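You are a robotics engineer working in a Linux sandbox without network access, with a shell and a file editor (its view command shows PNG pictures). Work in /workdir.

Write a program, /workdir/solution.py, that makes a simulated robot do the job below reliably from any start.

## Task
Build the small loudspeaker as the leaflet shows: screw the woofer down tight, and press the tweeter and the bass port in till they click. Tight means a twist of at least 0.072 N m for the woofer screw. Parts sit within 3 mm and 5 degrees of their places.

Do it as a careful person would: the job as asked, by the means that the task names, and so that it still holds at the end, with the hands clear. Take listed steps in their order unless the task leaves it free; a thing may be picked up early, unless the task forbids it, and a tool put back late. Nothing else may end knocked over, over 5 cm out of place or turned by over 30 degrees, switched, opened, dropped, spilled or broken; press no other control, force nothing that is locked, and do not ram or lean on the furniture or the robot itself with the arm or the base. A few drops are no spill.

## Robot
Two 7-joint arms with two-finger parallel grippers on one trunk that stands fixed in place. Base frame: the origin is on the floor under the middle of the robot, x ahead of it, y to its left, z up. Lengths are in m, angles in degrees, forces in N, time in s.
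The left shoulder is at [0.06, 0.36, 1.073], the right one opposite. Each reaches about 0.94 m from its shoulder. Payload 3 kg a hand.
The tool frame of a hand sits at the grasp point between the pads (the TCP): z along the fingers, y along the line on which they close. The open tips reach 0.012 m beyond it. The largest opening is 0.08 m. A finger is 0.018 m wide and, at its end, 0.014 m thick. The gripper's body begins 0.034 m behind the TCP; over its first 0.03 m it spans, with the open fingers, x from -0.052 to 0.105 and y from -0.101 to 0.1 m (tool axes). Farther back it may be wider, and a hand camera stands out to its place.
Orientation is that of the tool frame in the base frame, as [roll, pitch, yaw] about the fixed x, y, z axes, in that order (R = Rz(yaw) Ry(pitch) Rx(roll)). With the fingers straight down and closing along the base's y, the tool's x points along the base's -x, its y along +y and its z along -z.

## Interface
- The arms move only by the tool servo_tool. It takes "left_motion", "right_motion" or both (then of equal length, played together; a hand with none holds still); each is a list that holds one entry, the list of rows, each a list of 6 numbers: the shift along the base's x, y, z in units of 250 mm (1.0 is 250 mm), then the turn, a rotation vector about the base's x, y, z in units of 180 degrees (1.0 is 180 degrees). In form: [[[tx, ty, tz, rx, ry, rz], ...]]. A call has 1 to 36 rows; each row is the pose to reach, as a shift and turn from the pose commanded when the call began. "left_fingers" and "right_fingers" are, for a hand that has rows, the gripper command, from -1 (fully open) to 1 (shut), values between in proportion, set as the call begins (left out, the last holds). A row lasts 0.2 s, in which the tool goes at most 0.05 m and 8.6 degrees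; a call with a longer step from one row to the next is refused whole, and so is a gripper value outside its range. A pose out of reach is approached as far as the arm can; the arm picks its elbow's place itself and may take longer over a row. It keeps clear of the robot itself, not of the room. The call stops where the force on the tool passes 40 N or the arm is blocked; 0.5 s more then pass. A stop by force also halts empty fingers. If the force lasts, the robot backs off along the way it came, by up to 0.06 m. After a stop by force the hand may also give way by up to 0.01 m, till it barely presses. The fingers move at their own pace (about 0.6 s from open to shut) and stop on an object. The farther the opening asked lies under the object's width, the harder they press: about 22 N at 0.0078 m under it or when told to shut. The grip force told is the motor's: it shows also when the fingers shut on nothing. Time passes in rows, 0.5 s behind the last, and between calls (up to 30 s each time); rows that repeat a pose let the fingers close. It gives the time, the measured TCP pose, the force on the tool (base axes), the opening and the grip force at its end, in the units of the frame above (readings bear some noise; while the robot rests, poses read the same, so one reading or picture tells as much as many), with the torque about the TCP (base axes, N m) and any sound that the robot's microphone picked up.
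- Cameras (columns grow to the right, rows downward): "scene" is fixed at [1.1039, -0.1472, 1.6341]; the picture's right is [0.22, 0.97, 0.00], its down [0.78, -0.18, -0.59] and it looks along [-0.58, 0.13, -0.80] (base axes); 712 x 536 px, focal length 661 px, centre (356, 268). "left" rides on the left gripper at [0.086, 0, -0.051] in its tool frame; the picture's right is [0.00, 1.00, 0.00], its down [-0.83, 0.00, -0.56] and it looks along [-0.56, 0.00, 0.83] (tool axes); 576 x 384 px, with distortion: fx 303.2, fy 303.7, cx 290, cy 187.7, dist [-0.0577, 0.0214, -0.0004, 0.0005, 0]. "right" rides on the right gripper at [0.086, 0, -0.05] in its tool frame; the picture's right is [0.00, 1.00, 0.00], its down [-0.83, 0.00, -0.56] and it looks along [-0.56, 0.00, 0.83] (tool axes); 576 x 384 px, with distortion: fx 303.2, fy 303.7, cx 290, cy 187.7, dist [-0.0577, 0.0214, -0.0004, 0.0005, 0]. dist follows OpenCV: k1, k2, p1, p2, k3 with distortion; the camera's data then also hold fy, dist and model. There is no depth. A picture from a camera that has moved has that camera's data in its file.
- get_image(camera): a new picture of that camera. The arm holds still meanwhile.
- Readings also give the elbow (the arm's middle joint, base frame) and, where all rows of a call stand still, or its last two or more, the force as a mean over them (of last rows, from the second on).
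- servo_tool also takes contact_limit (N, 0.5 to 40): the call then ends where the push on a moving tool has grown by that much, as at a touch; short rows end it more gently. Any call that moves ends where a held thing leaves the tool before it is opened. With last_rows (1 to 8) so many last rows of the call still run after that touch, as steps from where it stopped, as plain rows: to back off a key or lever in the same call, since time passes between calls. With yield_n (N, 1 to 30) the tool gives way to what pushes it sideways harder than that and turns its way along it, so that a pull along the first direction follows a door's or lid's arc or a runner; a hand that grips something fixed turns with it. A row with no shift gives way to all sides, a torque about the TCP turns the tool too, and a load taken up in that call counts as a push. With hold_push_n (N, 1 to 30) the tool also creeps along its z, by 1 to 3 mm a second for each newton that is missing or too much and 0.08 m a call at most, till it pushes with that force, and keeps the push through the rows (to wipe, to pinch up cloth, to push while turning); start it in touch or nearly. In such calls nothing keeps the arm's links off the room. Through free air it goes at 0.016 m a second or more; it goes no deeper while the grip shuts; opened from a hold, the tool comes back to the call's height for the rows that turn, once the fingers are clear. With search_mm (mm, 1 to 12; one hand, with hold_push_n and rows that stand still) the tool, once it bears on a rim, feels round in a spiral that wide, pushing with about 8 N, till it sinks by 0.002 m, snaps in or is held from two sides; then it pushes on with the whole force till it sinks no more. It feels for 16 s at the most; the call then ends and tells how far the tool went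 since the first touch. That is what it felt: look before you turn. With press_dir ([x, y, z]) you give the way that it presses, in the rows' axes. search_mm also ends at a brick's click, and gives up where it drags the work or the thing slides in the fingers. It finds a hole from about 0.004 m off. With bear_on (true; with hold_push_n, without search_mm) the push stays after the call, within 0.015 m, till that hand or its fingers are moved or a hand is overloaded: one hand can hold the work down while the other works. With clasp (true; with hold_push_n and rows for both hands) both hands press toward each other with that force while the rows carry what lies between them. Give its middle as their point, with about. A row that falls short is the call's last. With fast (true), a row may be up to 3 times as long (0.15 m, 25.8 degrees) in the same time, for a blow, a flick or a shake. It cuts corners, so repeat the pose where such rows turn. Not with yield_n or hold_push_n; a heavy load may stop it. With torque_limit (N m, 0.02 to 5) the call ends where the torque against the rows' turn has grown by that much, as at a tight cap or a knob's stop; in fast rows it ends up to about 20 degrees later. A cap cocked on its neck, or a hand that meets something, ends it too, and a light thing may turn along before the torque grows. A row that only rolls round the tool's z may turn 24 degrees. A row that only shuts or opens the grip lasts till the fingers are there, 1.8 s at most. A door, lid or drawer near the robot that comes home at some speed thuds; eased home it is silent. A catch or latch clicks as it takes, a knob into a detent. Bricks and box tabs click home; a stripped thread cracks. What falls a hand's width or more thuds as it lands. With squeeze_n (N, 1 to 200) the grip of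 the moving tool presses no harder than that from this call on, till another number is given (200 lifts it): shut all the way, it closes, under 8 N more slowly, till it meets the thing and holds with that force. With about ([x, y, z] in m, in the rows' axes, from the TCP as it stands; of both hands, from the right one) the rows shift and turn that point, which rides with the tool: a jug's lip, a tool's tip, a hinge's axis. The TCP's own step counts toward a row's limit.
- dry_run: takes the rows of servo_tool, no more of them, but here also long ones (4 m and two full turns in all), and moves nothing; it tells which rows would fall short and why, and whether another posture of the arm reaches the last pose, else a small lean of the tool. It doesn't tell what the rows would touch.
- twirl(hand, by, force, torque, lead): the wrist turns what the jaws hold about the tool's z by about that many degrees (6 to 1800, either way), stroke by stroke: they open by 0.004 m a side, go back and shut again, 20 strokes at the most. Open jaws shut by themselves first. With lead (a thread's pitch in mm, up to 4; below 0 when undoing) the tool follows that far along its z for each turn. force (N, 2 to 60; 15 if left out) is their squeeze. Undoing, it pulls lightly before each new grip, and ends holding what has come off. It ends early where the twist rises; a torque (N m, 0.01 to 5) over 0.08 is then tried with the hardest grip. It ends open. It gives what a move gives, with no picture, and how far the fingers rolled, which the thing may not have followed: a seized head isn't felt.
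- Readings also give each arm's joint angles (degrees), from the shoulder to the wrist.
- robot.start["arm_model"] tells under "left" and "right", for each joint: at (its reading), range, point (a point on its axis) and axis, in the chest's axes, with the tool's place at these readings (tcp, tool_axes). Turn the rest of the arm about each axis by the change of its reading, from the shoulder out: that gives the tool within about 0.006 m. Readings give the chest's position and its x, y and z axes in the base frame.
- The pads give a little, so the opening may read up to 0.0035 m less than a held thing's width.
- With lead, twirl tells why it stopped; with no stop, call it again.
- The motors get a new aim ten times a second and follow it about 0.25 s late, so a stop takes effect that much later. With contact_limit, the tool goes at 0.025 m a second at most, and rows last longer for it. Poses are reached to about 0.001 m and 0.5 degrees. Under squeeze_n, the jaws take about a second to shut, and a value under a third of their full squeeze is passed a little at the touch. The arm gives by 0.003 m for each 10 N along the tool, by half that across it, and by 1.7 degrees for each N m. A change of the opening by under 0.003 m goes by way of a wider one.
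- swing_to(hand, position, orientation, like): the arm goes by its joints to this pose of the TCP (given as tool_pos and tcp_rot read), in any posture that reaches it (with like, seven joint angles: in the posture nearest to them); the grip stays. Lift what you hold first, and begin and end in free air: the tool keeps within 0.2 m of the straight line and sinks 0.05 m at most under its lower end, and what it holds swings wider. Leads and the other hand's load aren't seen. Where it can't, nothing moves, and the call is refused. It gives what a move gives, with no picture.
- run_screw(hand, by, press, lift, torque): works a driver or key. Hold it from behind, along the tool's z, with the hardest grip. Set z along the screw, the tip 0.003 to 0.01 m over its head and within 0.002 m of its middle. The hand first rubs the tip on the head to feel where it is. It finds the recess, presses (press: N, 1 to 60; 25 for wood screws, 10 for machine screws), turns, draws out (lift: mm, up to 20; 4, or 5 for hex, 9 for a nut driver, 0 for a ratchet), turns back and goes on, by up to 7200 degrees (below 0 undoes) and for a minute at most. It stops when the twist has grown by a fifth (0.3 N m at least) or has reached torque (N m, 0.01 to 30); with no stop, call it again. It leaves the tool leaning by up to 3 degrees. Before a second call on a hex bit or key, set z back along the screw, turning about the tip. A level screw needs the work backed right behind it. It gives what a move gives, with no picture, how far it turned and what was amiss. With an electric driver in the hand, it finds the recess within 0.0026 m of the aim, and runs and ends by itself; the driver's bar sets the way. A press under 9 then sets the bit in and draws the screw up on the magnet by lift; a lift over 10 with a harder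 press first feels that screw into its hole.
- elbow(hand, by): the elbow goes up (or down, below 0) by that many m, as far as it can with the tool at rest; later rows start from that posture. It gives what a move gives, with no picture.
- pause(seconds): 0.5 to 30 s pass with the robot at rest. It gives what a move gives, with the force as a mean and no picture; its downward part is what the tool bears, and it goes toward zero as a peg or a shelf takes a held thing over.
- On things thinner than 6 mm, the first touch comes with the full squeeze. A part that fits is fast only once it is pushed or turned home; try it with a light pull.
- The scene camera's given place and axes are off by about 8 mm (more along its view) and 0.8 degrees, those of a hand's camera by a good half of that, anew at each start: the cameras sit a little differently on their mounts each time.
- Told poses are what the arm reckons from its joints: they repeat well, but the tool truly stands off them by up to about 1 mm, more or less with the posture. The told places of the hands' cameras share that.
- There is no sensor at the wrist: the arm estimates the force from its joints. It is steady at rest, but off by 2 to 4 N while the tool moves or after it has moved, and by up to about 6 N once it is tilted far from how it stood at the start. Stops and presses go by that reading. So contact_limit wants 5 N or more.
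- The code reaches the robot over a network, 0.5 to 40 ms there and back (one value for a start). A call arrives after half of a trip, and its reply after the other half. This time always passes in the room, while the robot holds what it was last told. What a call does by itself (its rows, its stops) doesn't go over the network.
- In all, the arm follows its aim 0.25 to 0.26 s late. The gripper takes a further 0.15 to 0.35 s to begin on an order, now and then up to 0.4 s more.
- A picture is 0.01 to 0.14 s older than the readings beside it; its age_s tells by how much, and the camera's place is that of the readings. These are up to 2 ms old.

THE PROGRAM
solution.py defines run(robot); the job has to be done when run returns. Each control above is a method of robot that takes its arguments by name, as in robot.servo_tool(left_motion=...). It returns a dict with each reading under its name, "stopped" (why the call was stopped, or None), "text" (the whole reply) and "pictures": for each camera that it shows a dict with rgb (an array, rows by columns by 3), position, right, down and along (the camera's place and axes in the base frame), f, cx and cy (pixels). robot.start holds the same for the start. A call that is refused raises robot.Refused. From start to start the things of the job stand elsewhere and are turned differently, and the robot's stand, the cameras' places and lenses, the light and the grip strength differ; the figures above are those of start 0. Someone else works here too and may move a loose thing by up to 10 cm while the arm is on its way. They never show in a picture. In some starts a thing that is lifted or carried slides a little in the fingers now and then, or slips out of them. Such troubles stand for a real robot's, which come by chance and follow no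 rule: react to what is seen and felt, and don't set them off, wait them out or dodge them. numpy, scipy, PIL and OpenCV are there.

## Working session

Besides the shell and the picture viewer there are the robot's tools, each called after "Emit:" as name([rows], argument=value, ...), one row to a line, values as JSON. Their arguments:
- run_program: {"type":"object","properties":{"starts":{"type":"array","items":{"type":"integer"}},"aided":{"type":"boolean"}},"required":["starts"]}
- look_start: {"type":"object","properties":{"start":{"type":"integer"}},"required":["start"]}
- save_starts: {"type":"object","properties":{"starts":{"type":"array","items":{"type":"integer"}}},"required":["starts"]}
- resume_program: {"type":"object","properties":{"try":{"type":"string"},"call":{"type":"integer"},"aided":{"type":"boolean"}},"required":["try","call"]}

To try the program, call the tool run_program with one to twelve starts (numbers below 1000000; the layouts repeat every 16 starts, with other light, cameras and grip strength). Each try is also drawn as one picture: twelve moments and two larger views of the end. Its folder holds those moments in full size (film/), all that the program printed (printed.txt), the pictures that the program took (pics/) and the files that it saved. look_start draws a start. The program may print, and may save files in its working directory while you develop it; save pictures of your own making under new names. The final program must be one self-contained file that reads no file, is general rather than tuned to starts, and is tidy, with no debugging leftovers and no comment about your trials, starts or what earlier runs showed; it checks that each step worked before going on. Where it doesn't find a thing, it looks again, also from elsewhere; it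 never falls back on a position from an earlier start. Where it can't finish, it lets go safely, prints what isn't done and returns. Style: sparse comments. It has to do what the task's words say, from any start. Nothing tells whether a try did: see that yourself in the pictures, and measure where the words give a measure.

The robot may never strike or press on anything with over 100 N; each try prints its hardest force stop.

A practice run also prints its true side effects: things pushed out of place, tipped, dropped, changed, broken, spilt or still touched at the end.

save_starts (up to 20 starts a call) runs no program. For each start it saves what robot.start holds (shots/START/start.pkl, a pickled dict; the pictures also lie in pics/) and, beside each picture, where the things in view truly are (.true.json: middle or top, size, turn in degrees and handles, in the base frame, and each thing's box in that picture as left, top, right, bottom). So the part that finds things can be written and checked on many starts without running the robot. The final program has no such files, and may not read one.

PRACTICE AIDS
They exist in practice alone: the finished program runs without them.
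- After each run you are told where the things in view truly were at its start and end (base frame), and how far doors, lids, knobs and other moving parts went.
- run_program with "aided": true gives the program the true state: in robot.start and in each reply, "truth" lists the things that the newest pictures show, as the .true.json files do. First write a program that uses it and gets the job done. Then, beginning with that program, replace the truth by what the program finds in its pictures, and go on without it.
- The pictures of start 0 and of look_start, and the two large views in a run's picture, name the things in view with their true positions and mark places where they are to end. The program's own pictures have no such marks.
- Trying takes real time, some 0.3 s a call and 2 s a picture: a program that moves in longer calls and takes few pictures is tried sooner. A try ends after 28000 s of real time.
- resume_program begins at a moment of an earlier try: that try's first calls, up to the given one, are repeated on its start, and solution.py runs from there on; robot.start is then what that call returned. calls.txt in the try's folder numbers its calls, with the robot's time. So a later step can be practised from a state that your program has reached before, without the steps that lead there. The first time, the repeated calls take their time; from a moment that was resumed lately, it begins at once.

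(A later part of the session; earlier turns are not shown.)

```bash
cd /workdir && ls && wc -l src/*.py && cat mk.sh && cat src/a_geometry.py src/b_planning.py
```

```text
__pycache__
dev
mk.sh
pics
runs
shots
solution.py
src
src_old_aided
start0
tab.py
  238 src/a_geometry.py
  143 src/b_planning.py
  122 src/d1_looks.py
  223 src/d2_fitting.py
  140 src/d3_search.py
  164 src/d4_bench.py
  162 src/e_arm.py
  576 src/f_job.py
 1768 total
#!/bin/bash
cd /workdir
case $1 in
 dev) cat src/*.py dev/harness.py $2 > solution.py;;
 final) cat src/*.py > solution.py;;
esac
python -m py_compile solution.py && wc -l solution.py
"""Builds the small loudspeaker: woofer, its four screws, tweeter and bass port."""
import itertools
from contextlib import suppress
from dataclasses import dataclass, field, replace

import cv2
import numpy as np
from scipy.optimize import least_squares
from scipy.spatial.transform import Rotation

MM = 0.001
UP = np.array([0.0, 0.0, 1.0])
DOWN = np.diag([-1.0, 1.0, -1.0])
TABLE = 0.73


class Trouble(Exception):
    """A step that did not work."""


class NoWay(Trouble):
    """A move for which there is no room or reach."""


# ---------------------------------------------------------------- shapes

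def turn(yaw=0.0, pitch=0.0, roll=0.0):
    return Rotation.from_euler('ZYX', [yaw, pitch, roll], degrees=True).as_matrix()


def axes(pose):
    """Tool axes of poses given as x, y, z, yaw, pitch, roll; all angles nil is straight down."""
    return Rotation.from_euler('ZYX', np.asarray(pose)[..., 3:], degrees=True).as_matrix() @ DOWN


def turn_between(a, b):
    """The rotation vector, in degrees, that takes the axes a to the axes b."""
    return Rotation.from_matrix(b @ a.T).as_rotvec(degrees=True)


def shifted(pose, by):
    return pose + np.concatenate([by, np.zeros(np.shape(by))], -1)


def grid(*ranges):
    return np.array(list(itertools.product(*ranges)), float)


def length(v):
    return np.linalg.norm(v, axis=-1)


@dataclass
class Solid:
    """An upright box or cylinder in a thing's frame."""
    middle: np.ndarray
    half: np.ndarray
    round: bool

    def distance(self, points):
        x, y, z = np.abs(points - self.middle).T
        q = [np.hypot(x, y) - self.half[0]] if self.round else [x - self.half[0], y - self.half[1]]
        q = np.array(q + [z - self.half[2]])
        return np.sqrt((np.maximum(q, 0) ** 2).sum(0)) + np.minimum(q.max(0), 0)

    def rim(self):
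        a, b = (np.linspace(-h, h, int(h / 0.004) + 2) for h in self.half[:2])
        if self.round:
            angles = np.linspace(0, 2 * np.pi, 3 * len(a) + 2, endpoint=False)
            ring = self.half[0] * np.c_[np.cos(angles), np.sin(angles)]
        else:
            ring = np.vstack([grid(a, b[[0, -1]]), grid(a[[0, -1]], b)])
        return self.middle + np.c_[ring, np.zeros(len(ring))]

    def surface(self):
        heights = np.linspace(-1, 1, int(self.half[2] / 0.004) + 2) * self.half[2]
        return np.vstack([self.rim() + UP * z for z in heights])


def box(x, y, low, high, at=(0, 0)):
    return Solid(np.array([*at, (low + high) / 2]) * MM, np.array([x, y, high - low]) * MM / 2, False)


def cylinder(across, low, high):
    return replace(box(across, across, low, high), round=True)


CORNERS = grid(*[(-1, 1)] * 3)
SOLIDS = {
    'cabinet': [box(110, 200, 0, 100)],
    'woofer': [cylinder(44, 0, 16), cylinder(50, 16, 34), box(74, 74, 34, 37), cylinder(58, 37, 46)],
    'tweeter': [cylinder(29.6, 0, 15), cylinder(42, 15, 25.5)],
    'port': [cylinder(25.2, 0, 60), cylinder(36, 60, 65)],
    'screw': [cylinder(4.8, 0, 16), cylinder(8.5, 16, 20)],
    'driver': [cylinder(6, 0, 90), cylinder(28, 90, 115), box(8, 62, 98, 107), box(42, 42, 115, 220)],
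    'stand': [box(105, 70, 0, 70)],
    'block': [box(144, 36, 0, 24)],
    'hand driver': [cylinder(33, 0, 103), cylinder(8, 103, 204)],
    'rack': [box(118, 210, 0, 28), box(118, 206, 28, 140)],
    'leaflet': [box(428, 314, -200, 3, (0, 157))],
    'finger': [box(22, 17, -10, 13, (0, 7.5)), box(24, 28, -45, -6, (0, 18))],
    'table': [box(1400, 2000, -60, 0)],
    'wall': [box(4000, 1000, -1000, 1000, (0, 500))],
}


@dataclass(eq=False)
class Thing:
    kind: str
    p: np.ndarray
    R: np.ndarray = field(default_factory=turn)

    def world(self, points):
        return np.asarray(points) @ self.R.T + self.p

    def distance(self, points):
        local = (points - self.p) @ self.R
        return np.min([solid.distance(local) for solid in SOLIDS[self.kind]], 0)

    def surface(self):
        return self.world(np.vstack([solid.surface() for solid in SOLIDS[self.kind]]))

    def outline(self):
        """Points round its footprint, a little above the table, as balls."""
        points = self.world(np.vstack([solid.rim() for solid in SOLIDS[self.kind]]))
        return as_balls(points * [1, 1, 0] + UP * (TABLE + 0.012))

    def bounds(self):
        corners = self.world(np.vstack([s.middle + CORNERS * s.half for s in SOLIDS[self.kind]]))
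        return corners.min(0), corners.max(0)

    def within(self, p, R):
        """The same thing, told in the frame p, R."""
        return Thing(self.kind, (self.p - p) @ R, R.T @ self.R)

    def carried(self, p, R):
        return Thing(self.kind, R @ self.p + p, R @ self.R)

    @property
    def yaw(self):
        return np.degrees(np.arctan2(self.R[1, 0], self.R[0, 0]))

    @property
    def tilt(self):
        return np.degrees(np.arccos(np.clip(self.R[2, 2], -1, 1)))

    @property
    def upright(self):
        return self.tilt < 15


def clearance(balls, things, far=0.02):
    """Least gap between sets of balls (..., n, 4) and the things."""
    flat = balls.reshape(-1, 4)
    x, y, z, r = np.ascontiguousarray(flat.T)
    reach = r + far
    gap = np.full(len(flat), far)
    for thing in things:
        low, high = thing.bounds()
        near = np.flatnonzero((z - reach < high[2]) & (x + reach > low[0]) & (x - reach < high[0])
                              & (y + reach > low[1]) & (y - reach < high[1]))
        if len(near):
            gap[near] = np.minimum(gap[near], thing.distance(flat[near, :3]) - r[near])
    return gap.reshape(balls.shape[:-1]).min(-1)


def as_balls(points, radius=0.0):
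    return np.concatenate([points, np.broadcast_to(radius, points.shape[:-1])[..., None]], -1)


def posed(balls, poses):
    """Balls of the tool frame at each of the poses."""
    poses = np.atleast_2d(poses)
    return as_balls(balls[:, :3] @ axes(poses).transpose(0, 2, 1) + poses[:, None, :3], balls[:, 3])


def hand_balls(opening):
    w = opening / 2 / MM
    rods = [((6, w + 3, 9), (6, w + 3, -3), 3), ((6, w + 11, 9), (6, w + 11, -3), 3),
            ((5, w + 12, -8), (5, w + 20, -24), 6), ((5, w + 20, -24), (5, w + 20, -32), 6),
            ((12, 4, -43), (12, 94, -43), 8), ((12, 92, -50), (15, 92, -106), 11)]
    rods = [(np.multiply(a, s), np.multiply(b, s), r) for a, b, r in rods
            for s in itertools.product((-1, 1), (-1, 1), (1,))]
    rods += [((0, -78, -62), (0, 78, -62), 25), ((0, -76, -92), (0, 76, -92), 28),
             ((0, 0, -140), (0, 0, -220), 52), ((0, -70, -132), (0, 70, -132), 25),
             ((30, 0, -84), (80, 0, -70), 12)]
    for y in (-9, 9):
        rods += [((-44, y, -54), (-44, y, -80), 8), ((-44, y, -54), (-26, y, -54), 8),
                 ((80, y, -64), (94, y, -54), 7), ((94, y, -54), (105, y, -70), 7)]
    balls = []
    for a, b, r in rods:
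        count = int(length(np.subtract(a, b)) / max(r * 0.8, 4)) + 2
        balls.append(as_balls(np.linspace(a, b, count), r))
    return np.vstack(balls) * MM


# ---------------------------------------------------------------- kinematics

class Chain:
    def __init__(self, model, chest):
        self.rest = np.radians(model['at'])
        self.limits = np.radians(model['range']) + np.radians([4, -4])
        self.limits[[3, 5], 0] = np.radians([38, 9])
        self.points = np.array(model['point']) + chest
        self.axes = np.array(model['axis']) / length(model['axis'])[:, None]
        self.tcp = np.array(model['tcp']) + chest
        self.R = np.array(model['tool_axes']).T

    def forward(self, q):
        R, t = np.tile(np.eye(3), (len(q), 1, 1)), np.zeros((len(q), 3))
        points, hinges = [], []
        for j, (point, axis) in enumerate(zip(self.points, self.axes)):
            points.append(R @ point + t)
            hinges.append(R @ axis)
            R = R @ Rotation.from_rotvec(np.outer(q[:, j] - self.rest[j], axis)).as_matrix()
            t = points[-1] - R @ point
        return R @ self.tcp + t, R @ self.R, np.stack(points, 1), np.stack(hinges, 1)

    def solve(self, poses, q, pose):
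        """Joints that the arm takes on its way from q at pose to each of the poses, and which it reaches."""
        q = np.tile(q, (len(poses), 1))
        for share in np.minimum(np.arange(1, 25) / 14, 1):
            aim = pose + (poses - pose) * share
            p, R, points, hinges = self.forward(q)
            error = np.c_[aim[:, :3] - p, 0.3 * Rotation.from_matrix(axes(aim) @ R.transpose(0, 2, 1)).as_rotvec()]
            J = np.concatenate([np.cross(hinges, p[:, None] - points), 0.3 * hinges], 2)
            step = (J @ np.linalg.solve(J.transpose(0, 2, 1) @ J + 3e-4 * np.eye(6), error[..., None]))[..., 0]
            step *= np.minimum(1, 0.5 / np.abs(step).max(1).clip(1e-9))[:, None]
            q = np.clip(q + step, *self.limits.T)
        return q, length(error) < 0.7 * MM

    def balls(self, q):
        _, _, points, hinges = self.forward(q)
        wrist, side = points[:, 5], -np.sign(self.points[0, 1]) * hinges[:, 5]
        back = hinges[:, 4] * np.sign((hinges[:, 4] * (points[:, 3] - wrist)).sum(1))[:, None]
        spots = [(0, 0, 55), (50, 0, 55), (85, 0, 50), (90, 70, 45), (70, 140, 45), (20, 210, 65), (0, 280, 65)]
        centres = [wrist + (a * side + b * back) * MM for a, b, _ in spots] + [points[:, 3], points[:, 2]]
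        return as_balls(np.stack(centres, 1), np.array([r for *_, r in spots] + [85, 85]) * MM)


# ---------------------------------------------------------------- planning

@dataclass
class Grip:
    """Where the fingers take a kind of thing (mm) and how far the hand may lean (degrees)."""
    point: tuple
    width: float
    opening: float
    depths: tuple
    pitch: float
    skew: float
    across: tuple = ()
    along: tuple = (0,)


GRIPS = {
    'woofer': Grip((0, 0, 42), 58, 76, (8.5,), 0, 0),
    'tweeter': Grip((0, 0, 20), 42, 58, (6,), 30, 0),
    'port': Grip((0, 0, 62), 36, 50, (3,), 30, 0),
    'screw': Grip((0, 0, 18), 8.5, 19, (5.5, 8), 50, 24, (), (0, -3.5, 3.5)),
    'driver': Grip((0, 0, 194), 42, 64, (0,), 0, 0, (0, 90)),
    'block': Grip((0, 0, 17), 36, 48, (6,), 30, 8, (0,), (0, -30, 30, -55, 55)),
    'cabinet': Grip((0, 89.7, 94), 20.5, 30, (3,), 20, 0, (0,)),
}
SIDE_GRIPS = {
    'woofer': Grip((0, 0, 42), 58, 76, (8.5, 10), 50, 0, (0,), (0, -3, 3)),
    'tweeter': Grip((0, 0, 20), 42, 58, (4, 7), 50, 0, (0,), (0, -3, 3)),
    'port': Grip((0, 0, 62), 36, 50, (3, 6), 50, 0, (0,), (0, -3, 3)),
    'screw': Grip((0, 0, 18), 8.5, 19, (9, 10), 30, 0, (0,), (0, -2.5, 2.5, -5, 5)),
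    'driver': Grip((0, 0, 175), 42, 64, (0,), 45, 0, (0,)),
}
TAIL_GRIPS = {
    'woofer': Grip((0, 0, 8), 44, 62, (4,), 50, 0),
    'tweeter': Grip((0, 0, 5), 29.6, 46, (6,), 50, 0),
    'port': Grip((0, 0, 8), 25.2, 42, (3,), 50, 0),
    'screw': Grip((0, 0, 4), 4.8, 16, (6,), 50, 0),
}
SAFE = 4 * MM
HOVER = np.array([0, 0, 0.03])
EYE = np.array([0.086, 0.0, -0.05])


def grip_for(thing):
    grips = GRIPS if thing.upright else SIDE_GRIPS if thing.tilt < 130 else TAIL_GRIPS
    if thing.kind not in grips:
        raise NoWay('the %s has fallen over' % thing.kind)
    return grips[thing.kind]


def effort(poses):
    return (poses[:, 4] / 40) ** 2 + (poses[:, 5] / 16) ** 2


def grasps(thing):
    """Poses from which the fingers can close on a thing, and what speaks against each."""
    grip = grip_for(thing)
    pitches = [p for p in range(-40, 51, 5) if abs(p) <= grip.pitch]
    rolls = [r for r in range(-24, 25, 8) if abs(r) <= grip.skew]
    yaws = [a + b for a in grip.across for b in (0, 180)] or range(0, 360, 10)
    heading = thing.yaw if thing.upright else np.degrees(np.arctan2(thing.R[1, 2], thing.R[0, 2]))
    along, depth, yaw, pitch, roll = grid(grip.along, grip.depths, np.add(yaws, heading), pitches, rolls).T
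    poses = np.c_[np.tile(thing.world(np.array(grip.point) * MM), (len(yaw), 1)), yaw, pitch, roll]
    R = axes(poses)
    poses = shifted(poses, -(R[:, :, 0] * along[:, None] + R[:, :, 2] * depth[:, None]) * MM)
    costs = effort(poses) + 0.2 * (depth - grip.depths[0]) + np.abs(along) / max(*grip.along, 1)
    if thing.upright:
        panel_hidden = thing.kind == 'driver' and np.abs(np.sin(np.radians(yaw - heading)))
        return poses, costs + 1.5 * panel_hidden + np.maximum(0, -pitch) / 60
    lean = np.degrees(np.arccos(np.clip(-R[:, :, 2] @ thing.R[:, 2], -1, 1)))
    fits = clearance(posed(hand_balls(grip.width * MM), poses), [thing]) > -MM
    return poses[fits], (costs + lean / 6)[fits]


def choose(arms, poses, costs, balls, things, table, watch=None, hover=HOVER, count=1):
    """The best of the poses that an arm reaches without touching anything: (arm, pose) pairs.

    The camera must see the point to watch when the hand hovers over the pose."""
    order = np.argsort(costs, kind='stable')
    found = []
    for start in range(0, len(order), 400):
        chunk = order[start:start + 400]
        if len(found) >= count and costs[chunk[0]] > found[count - 1][0]:
            break
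        for sparse in (7, 1):
            placed = posed(balls[::sparse], poses[chunk])
            gap = np.minimum(clearance(placed, things, 0.012), clearance(placed, [table]) + 2.5 * MM)
            chunk, gap = chunk[gap >= SAFE], gap[gap >= SAFE]
            if not len(chunk):
                break
        if len(chunk) and watch is not None:
            eyes = posed(as_balls(EYE[None]), shifted(poses[chunk], hover))[:, 0, :3]
            seen = clearance(as_balls(np.linspace(watch, eyes, 24, axis=1)), things) > 3 * MM
            chunk, gap = chunk[seen], gap[seen]
        for arm in arms if len(chunk) else ():
            own = arm.unwound(poses[chunk])
            strain = arm.strain(own, things + [table])
            total = costs[chunk] + (0.012 - gap) / (3 * MM) + strain + np.abs(own[:, 3] - arm.pose[3]) / 600
            found += [(t, arm, pose) for t, pose in zip(total, own) if np.isfinite(t)]
        found.sort(key=lambda entry: entry[0])
    return [entry[1:] for entry in found[:count]]


def between(a, b, step=0.01, degrees=4.0):
    count = int(max(length(b[:3] - a[:3]) / step, length(b[3:] - a[3:]) / degrees)) + 1
    return np.linspace(a, b, count + 1)[1:]


def route(arm, goal, balls, things):
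    """Corners of the lowest free way to a pose: straight up, across, straight down."""
    start = arm.pose
    middle = (start + goal) / 2
    toward = arm.chain.points[0] - middle[:3]
    detours = [[], [shifted(middle, toward * [0.2, 0.2, 0]) * [1, 1, 1, 1, 0, 0]],
               [shifted(start, toward * [0.25, 0.25, 0])], [shifted(goal, toward * [0.25, 0.25, 0])]]
    for detour in detours:
        for height in np.arange(min(start[2], goal[2]), 1.26, 0.015):
            corners = [np.r_[c[:2], max(c[2], height), c[3:]] for c in (start, *detour, goal)]
            way = np.vstack([between(a, b) for a, b in zip(corners, corners[1:])])
            if clearance(posed(balls, way), things).min() < 0.012:
                continue
            if np.isfinite(arm.strain(np.vstack([corners, way[::3]]), things)).all():
                return corners + [goal]
    raise NoWay('no free way for the %s arm' % arm.side)


def placings(held, pose, spot, yaws):
    """Tool poses that stand a held thing upright on a spot, turned to each of the yaws."""
    thing = held.carried(pose[:3], axes(pose))
    lean = np.cross(thing.R[:, 2], UP)
    level = Rotation.from_rotvec(lean / max(length(lean), 1e-9) * np.radians(thing.tilt)).as_matrix()
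    upright = replace(thing, R=level @ thing.R)
    R = np.array([turn(yaw - upright.yaw) @ level @ axes(pose) for yaw in yaws])
    return np.c_[spot - R @ held.p, Rotation.from_matrix(R @ DOWN).as_euler('ZYX', degrees=True)]


def viewing(target, distance, yaw, pitch):
    """Tool poses that aim the hand's camera at a point from a distance."""
    distance, yaw, pitch = np.broadcast_arrays(*np.atleast_1d(distance, yaw, pitch))
    poses = np.c_[np.broadcast_to(target, (len(yaw), 3)), yaw, pitch, 0 * yaw]
    offsets = EYE + np.outer(distance, [-0.56, 0, 0.83])
    return shifted(poses, -np.einsum('nij,nj->ni', axes(poses), offsets))
```

```bash
cd /workdir && cat src/e_arm.py src/d4_bench.py
```

```text
# ---------------------------------------------------------------- the arms

class Arm:
    def __init__(self, robot, side, readings):
        self.robot, self.side, self.readings = robot, side, readings
        self.sign = 1 if side == 'left' else -1
        self.chain = Chain(robot.start['arm_model'][side], np.array(robot.start['chest position']))
        self.mount = np.zeros(6)
        self.held = self.pinch = None
        self.clicks = 0

    def read(self, name):
        return np.array(self.readings['%s_%s' % (self.side, name)], float)

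    @property
    def pose(self):
        R = Rotation.from_euler('xyz', self.read('tcp_rot'), degrees=True).as_matrix()
        angles = Rotation.from_matrix(R @ DOWN).as_euler('ZYX', degrees=True)
        return self.unwound(np.r_[self.read('tool_pos'), angles])

    @property
    def joints(self):
        return np.radians(self.read('joint angles'))

    def unwound(self, poses):
        """The same poses with the yaw inside the wrist's range."""
        poses = np.array(poses, float)
        low = -180 - 85 * self.sign
        poses[..., 3] = (poses[..., 3] - low) % 360 + low
        return poses

    def strain(self, poses, things):
        """How awkward each pose is; infinite where it is out of reach or the arm would touch."""
        q, reached = self.chain.solve(poses, self.joints, self.pose)
        spare = np.degrees(np.minimum(q - self.chain.limits[:, 0], self.chain.limits[:, 1] - q)).min(1)
        bend = np.degrees(np.abs(q[:, 5]))
        gap = clearance(self.chain.balls(q), things, 0.03)
        cost = np.maximum(0, 12 - spare) / 8 + np.maximum(0, 20 - bend) / 8 + (0.03 - gap) / 0.015
        cost += (q[:, 2] / 0.9) ** 2 + np.maximum(0, 0.1 - self.sign * poses[:, 1]) * 2 + 0.3 * (self.sign > 0)
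        return np.where(reached & (gap > SAFE), cost, np.inf)

    @property
    def opening(self):
        return float(self.read('grip_width'))

    @property
    def frame(self):
        pose = self.pose
        return pose[:3], axes(pose)

    @property
    def load(self):
        """What the hand holds, in the base frame."""
        return self.held.carried(*self.frame)

    def balls(self):
        return np.vstack([hand_balls(self.opening)] + ([as_balls(self.held.surface())] if self.held else []))

    def servo(self, poses, opening=None, **options):
        start, poses = self.pose, np.atleast_2d(poses)
        turns = turn_between(axes(start), axes(poses)) / 180
        options[self.side + '_motion'] = [np.c_[(poses[:, :3] - start[:3]) / 0.25, turns].tolist()]
        if opening is not None:
            options[self.side + '_fingers'] = float(np.clip(1 - opening / 0.04, -1, 1))
        reply = self.robot.servo_tool(**options)
        self.readings.update(reply)
        self.clicks += 'snap' in reply['text']
        stopped = reply['stopped'] or ''
        if self.held and (self.opening < 0.8 * MM or 'left the tool' in stopped):
            kind, self.held = self.held.kind, None
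            raise Trouble('the %s left the fingers' % kind)
        if 'was blocked' in stopped:
            raise Trouble('the %s arm was blocked' % self.side)
        return stopped

    def move(self, *corners, step=0.04, opening=None):
        rows, last = [], self.pose
        for corner in corners:
            if length(corner - last) > 1e-4:
                rows += [*between(last, corner, step, 6.3), corner]
            last = corner
        rows = rows[:-1] or [last]
        for first in range(0, len(rows), 26):
            stopped = self.servo(rows[first:first + 26], opening)
            if stopped:
                raise Trouble('the %s arm was stopped: %s' % (self.side, stopped))
        if length(self.pose[:3] - last[:3]) > 6 * MM or length(turn_between(axes(self.pose), axes(last))) > 4:
            raise Trouble('the %s arm fell short' % self.side)

    def straighten(self):
        """Brings the elbow back over the shoulder."""
        if abs(self.joints[2]) > np.radians(10):
            plain = self.chain.solve(self.pose[None], np.radians([0, -10, 0, 110, 0, 80, 0]), self.pose)[0][0]
            with suppress(self.robot.Refused):
                self.readings.update(self.robot.swing_to(
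                    hand=self.side, position=self.read('tool_pos').tolist(),
                    orientation=self.read('tcp_rot').tolist(), like=np.degrees(plain).tolist()))

    def rise(self, by, step=0.015):
        self.servo(between(self.pose, shifted(self.pose, UP * by), step))

    def sink(self, spot, stages=3):
        """Brings the foot of the held thing down to a spot in steps, each taking up the last one's error."""
        for z in np.linspace(self.load.p[2], spot[2], stages + 1)[1:]:
            error = np.r_[spot[:2], z] - self.load.p
            if length(error[:2]) < 0.3 * MM:
                error[:2] = 0
            self.servo(between(self.pose, shifted(self.pose, error), 4 * MM))

    def feel(self, by, step=1.2 * MM, limit=7.0):
        """Shifts the hand downward until something is in the way; tells whether it got all the way."""
        goal = self.pose[:3] + by
        for _ in range(6):
            start = self.pose
            stopped = self.servo(between(start, shifted(start, by), max(step, length(by) / 34)), contact_limit=limit)
            by = UP * (goal[2] - self.pose[2])
            if -by[2] < (0.5 if stopped else 1.8) * MM:
                return True
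            if not stopped or 'passed its limit' in stopped or start[2] - self.pose[2] < 0.4 * MM:
                break
        return False

    def fingers(self, opening):
        for _ in range(3):
            before = self.opening
            self.servo([self.pose] * 5, opening)
            if abs(self.opening - opening) < MM or opening == 0 and self.read('grasp_force') > 12 \
                    and abs(self.opening - before) < 0.5 * MM:
                break

    def view(self, masked=False):
        """A new picture; masked leaves out the held thing like the fingers."""
        picture = self.robot.get_image(camera=self.side)['pictures'][self.side]
        p, R = self.frame
        fingers = [Thing('finger', p + R[:, 1] * side * self.opening / 2, R * [side, side, 1]) for side in (-1, 1)]
        return View(picture, self.mount, fingers + ([self.load] if masked and self.held else []))

    def see_gripped(self, view, others):
        """Finds how closing the fingers has moved a thing."""
        p, R = self.frame
        spread = spread_of(0.6, 0.4, 0.1, 3 if self.held.kind == 'screw' else 0.7, 1, 2)
        share, seen = refine(self.load, [view], others, spread, (p + R @ self.pinch, R))
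        if share > LIKELY:
            self.held = seen.within(p, R)

    def see_held(self, view, others):
        """Finds how a thing has slid in the fingers."""
        p, R = self.frame
        frame = p + R @ self.pinch, R
        step = np.degrees(0.6 * MM / max(length(self.held.p - self.pinch), 0.02))
        spread = spread_of(1, 0.5, 2, 2, 2, 1)
        fit = track(self.load, [view], others, spread,
                    changes_of(z=range(-2, 6), roll=span(4 * step, step), pitch=span(max(6 * step, 4), step)), frame)
        if fit[0] < SURE + 0.1 * (self.held.kind in PARTS[:3]):
            changes = changes_of(x=span(4.5, 1.5), z=np.arange(-3, 13, 1.5), pitch=span(5, 2 * step))
            fit = best([fit] + [track(nudged(self.load, spread_of(0, 0, 0, 0, pitch, 0), *frame), [view], others,
                                      spread, changes, frame) for pitch in span(30, 10)], 0.08)
        if fit[0] < LIKELY:
            raise Trouble('the %s does not show in the fingers' % self.held.kind)
        self.held = fit[1].within(p, R)


# ---------------------------------------------------------------- the map of the table

@dataclass(frozen=True)
class Seat:
    """A part's place in the cabinet (mm): its foot when home, how much higher it first rests, and the hole's mouth."""
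    kind: str
    foot: tuple
    proud: float
    mouth: float

    def at(self, above=0.0):
        return np.add(self.foot, UP * above) * MM

    @property
    def depth(self):
        return (self.mouth - self.foot[2] - self.proud) * MM


WOOFER = Seat('woofer', (0, 0, 66), 0, 100)
SCREWS = [Seat('screw', (x, y, 87), 5, 103) for x, y in ((-31, -31), (31, 31), (-31, 31), (31, -31))]
TWEETER = Seat('tweeter', (0, 67.5, 85), 1, 100)
PORT = Seat('port', (0, -67.5, 40), 1, 100)
SEATS = [WOOFER, *SCREWS, TWEETER, PORT]
HOLSTER = np.array([0, 0, 6]) * MM
PARTS = ('woofer', 'port', 'tweeter', 'screw')
ENOUGH = {'screw': LIKELY, 'cabinet': SURE}


class Bench:
    def __init__(self):
        self.things, self.doubts = [], []
        self.filled, self.fast = set(), set()
        self.table = Thing('table', np.array([1.02, 0, TABLE]))
        self.corners, self.floor = None, np.zeros((0, 2), np.float32)

    def all(self, kind):
        return [thing for thing in self.things if thing.kind == kind]

    def one(self, kind):
        if not self.all(kind):
            raise Trouble('the %s is not in sight' % kind)
        return self.all(kind)[0]

    def lacking(self, kind, held):
        """How many parts of a kind are neither in the cabinet, nor on the map, nor among the held kinds."""
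        empty = [seat for seat in SEATS if seat.kind == kind and seat not in self.filled]
        return max(0, len(empty) - len(self.all(kind)) - held.count(kind))

    def rider(self, seat):
        cabinet = self.one('cabinet')
        return Thing(seat.kind, cabinet.world(seat.at(seat.proud * (seat not in self.fast))), cabinet.R)

    def others(self, *without):
        """What may hide a thing or show behind it."""
        seats = [seat for seat in SEATS if seat in self.filled and seat not in without]
        return [thing for thing in self.things if thing.kind in LOOKS and thing not in without] + [
            self.rider(seat) for seat in seats]

    def obstacles(self, *without):
        """All but the table; the parts in the cabinet go with it."""
        seats = SEATS if any(thing.kind == 'cabinet' for thing in without) else ()
        return self.others(*without, *seats) + self.all('wall') + [thing for _, thing in self.doubts]

    def room(self, points):
        """How far the points keep inside the part of the table that is in use."""
        return min(min(cv2.pointPolygonTest(self.floor, tuple(point), True) for point in points[:, :2]) + 0.025,
                   (points[:, :2] - self.corners[0]).min(), (self.corners[1] - points[:, :2]).min())

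    def find_cabinet(self, views):
        share, cabinet = best(search('cabinet', views, [], TABLE, 1) or [(0, None)])
        if share < LIKELY:
            raise Trouble('the cabinet is not in sight')
        ways = [refine(spun(cabinet, angle), views, [], spread_of(3, 3, 3, 0, 0, 2)) for angle in (0, 180)]
        if self.filled:
            ways = [(thing.R[:, 0] @ self.one('cabinet').R[:, 0], thing) for _, thing in ways]
        cabinet = best(ways)[1]
        return replace(cabinet, p=np.r_[cabinet.p[:2], TABLE])

    def align(self, views):
        """Takes up each view's own small error by shifting it till the cabinet shows where the map has it."""
        cabinet = self.one('cabinet')
        for view in views:
            share, seen = refine(cabinet, [view], self.others(cabinet), spread_of(3, 3, 0, 0, 0, 1), width=4)
            if share > SURE:
                view.eye = view.eye + cabinet.p - seen.p

    def map_large(self, views, held):
        """Finds all but the parts anew; held lists the kinds that are in a hand."""
        cabinet, before = self.find_cabinet(views), self.things
        self.things, self.doubts = [cabinet], []
        self.align(views)
        for kind in ('leaflet', 'stand', 'driver', 'block', 'rack', 'hand driver'):
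            if kind in held:
                continue
            fits = [self.in_stand(views)] if kind == 'driver' and self.all('stand') else []
            if not fits or fits[0][0] < LIKELY:
                fits = search(kind, views, self.others(), TABLE, 1 if kind == 'leaflet' else self.on_table())
            self.things += [thing for share, thing in fits[:1] if share > LIKELY] or [
                thing for thing in before if thing.kind == kind and kind not in GRIPS]
            if kind == 'leaflet':
                self.corners = table_top(views, self.others())
        back = max([0.44] + [thing.bounds()[1][1] - 0.17 for thing in self.all('leaflet')])
        self.things.append(Thing('wall', np.array([0, back + 0.07, TABLE])))

    def on_table(self):
        return ((FIELD > self.corners[0] - 0.005) & (FIELD < self.corners[1])).all(-1)

    def in_stand(self, views):
        stand = self.one('stand')
        return near(Thing('driver', stand.world(HOLSTER), stand.R), views, self.others(), 3, range(0, 360, 15))

    def search_part(self, kind, views, region, count):
        """Fits of parts that lie on the table or on the cabinet."""
        top = (self.one('cabinet').distance(level_at(TABLE + 0.01).reshape(-1, 3)) < 0).reshape(region.shape)
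        fits = search(kind, views, self.others(), TABLE, region & ~top, count)
        if sum(share > SURE - 0.1 for share, _ in fits) < count:
            fits += search(kind, views, self.others(), TABLE + 0.1, region & top, count)
        return sorted(fits, key=lambda fit: -fit[0] - 0.05 * fit[1].upright)

    def map_parts(self, views, held, sure):
        """Finds the loose parts; those that are not sure enough, or have fallen over, become doubts."""
        region = self.on_table() & (length(FIELD - self.one('cabinet').p[:2]) < 0.4)
        for kind in PARTS:
            count = self.lacking(kind, held)
            fits = self.search_part(kind, views, region, count)[:count + 3] if count else []
            self.things += [thing for share, thing in fits[:count] if share > sure and thing.upright]
            if self.lacking(kind, held):
                self.doubts += [(share, thing) for share, thing in fits if share > 0.18 and thing not in self.things]
        outlines = [thing.outline()[:, :2] for thing in self.others()]
        self.floor = cv2.convexHull(np.float32(np.vstack([self.floor, *outlines])))[:, 0]

    def confirm(self, doubt, views):
        """Adds the part that close views show at or near a doubtful one."""
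        fits = self.search_part(doubt.kind, views, length(FIELD - centre(doubt)[:2]) < 0.02, 1)
        self.things += [thing for share, thing in fits[:1] if share > ENOUGH.get(doubt.kind, SURE)]

    def in_seat(self, seat, views):
        """How well a part shows at a seat, and where it is."""
        rider, others = self.rider(seat), self.others(seat)
        angles = (0, *span(42, 6)) if seat is WOOFER else (0,)
        fits = [slide(spun(rider, angle), views, others, changes_of(z=span(1)), every=2) for angle in angles]
        return track(best(fits, 0.05)[1], views, others, spread_of(0.7, 0.7, 1.5, 1, 1, 2), changes_of(z=range(-5, 11)))

    def check_seat(self, seat, views):
        """Notes whether a seat is filled; a part that sits askew in it counts as loose."""
        share, part = self.in_seat(seat, views)
        rider = self.rider(seat)
        off = part.within(rider.p, rider.R)
        if share > ENOUGH.get(seat.kind, SURE):
            if length(off.p[:2]) > 3 * MM or off.p[2] > 3 * MM or seat is WOOFER and abs(off.yaw) > 2.5:
                self.things.append(part)
            else:
                self.filled.add(seat)

    def locate(self, views, thing, *held):
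        """Brings the place of a thing that rests up to date."""
        turning = np.clip(np.degrees(1.5 * MM / LOOKS[thing.kind].radius), 2, 6)
        share, seen = track(thing, views, self.others(thing) + list(held), spread_of(1.5, 1.5, 0, 0, 0, turning),
                            changes_of(span(7), span(7)), (centre(thing), np.eye(3)))
        if share < ENOUGH.get(thing.kind, 0.35):
            raise Trouble('the %s is not where it was seen' % thing.kind)
        thing.p, thing.R = seen.p, seen.R
```

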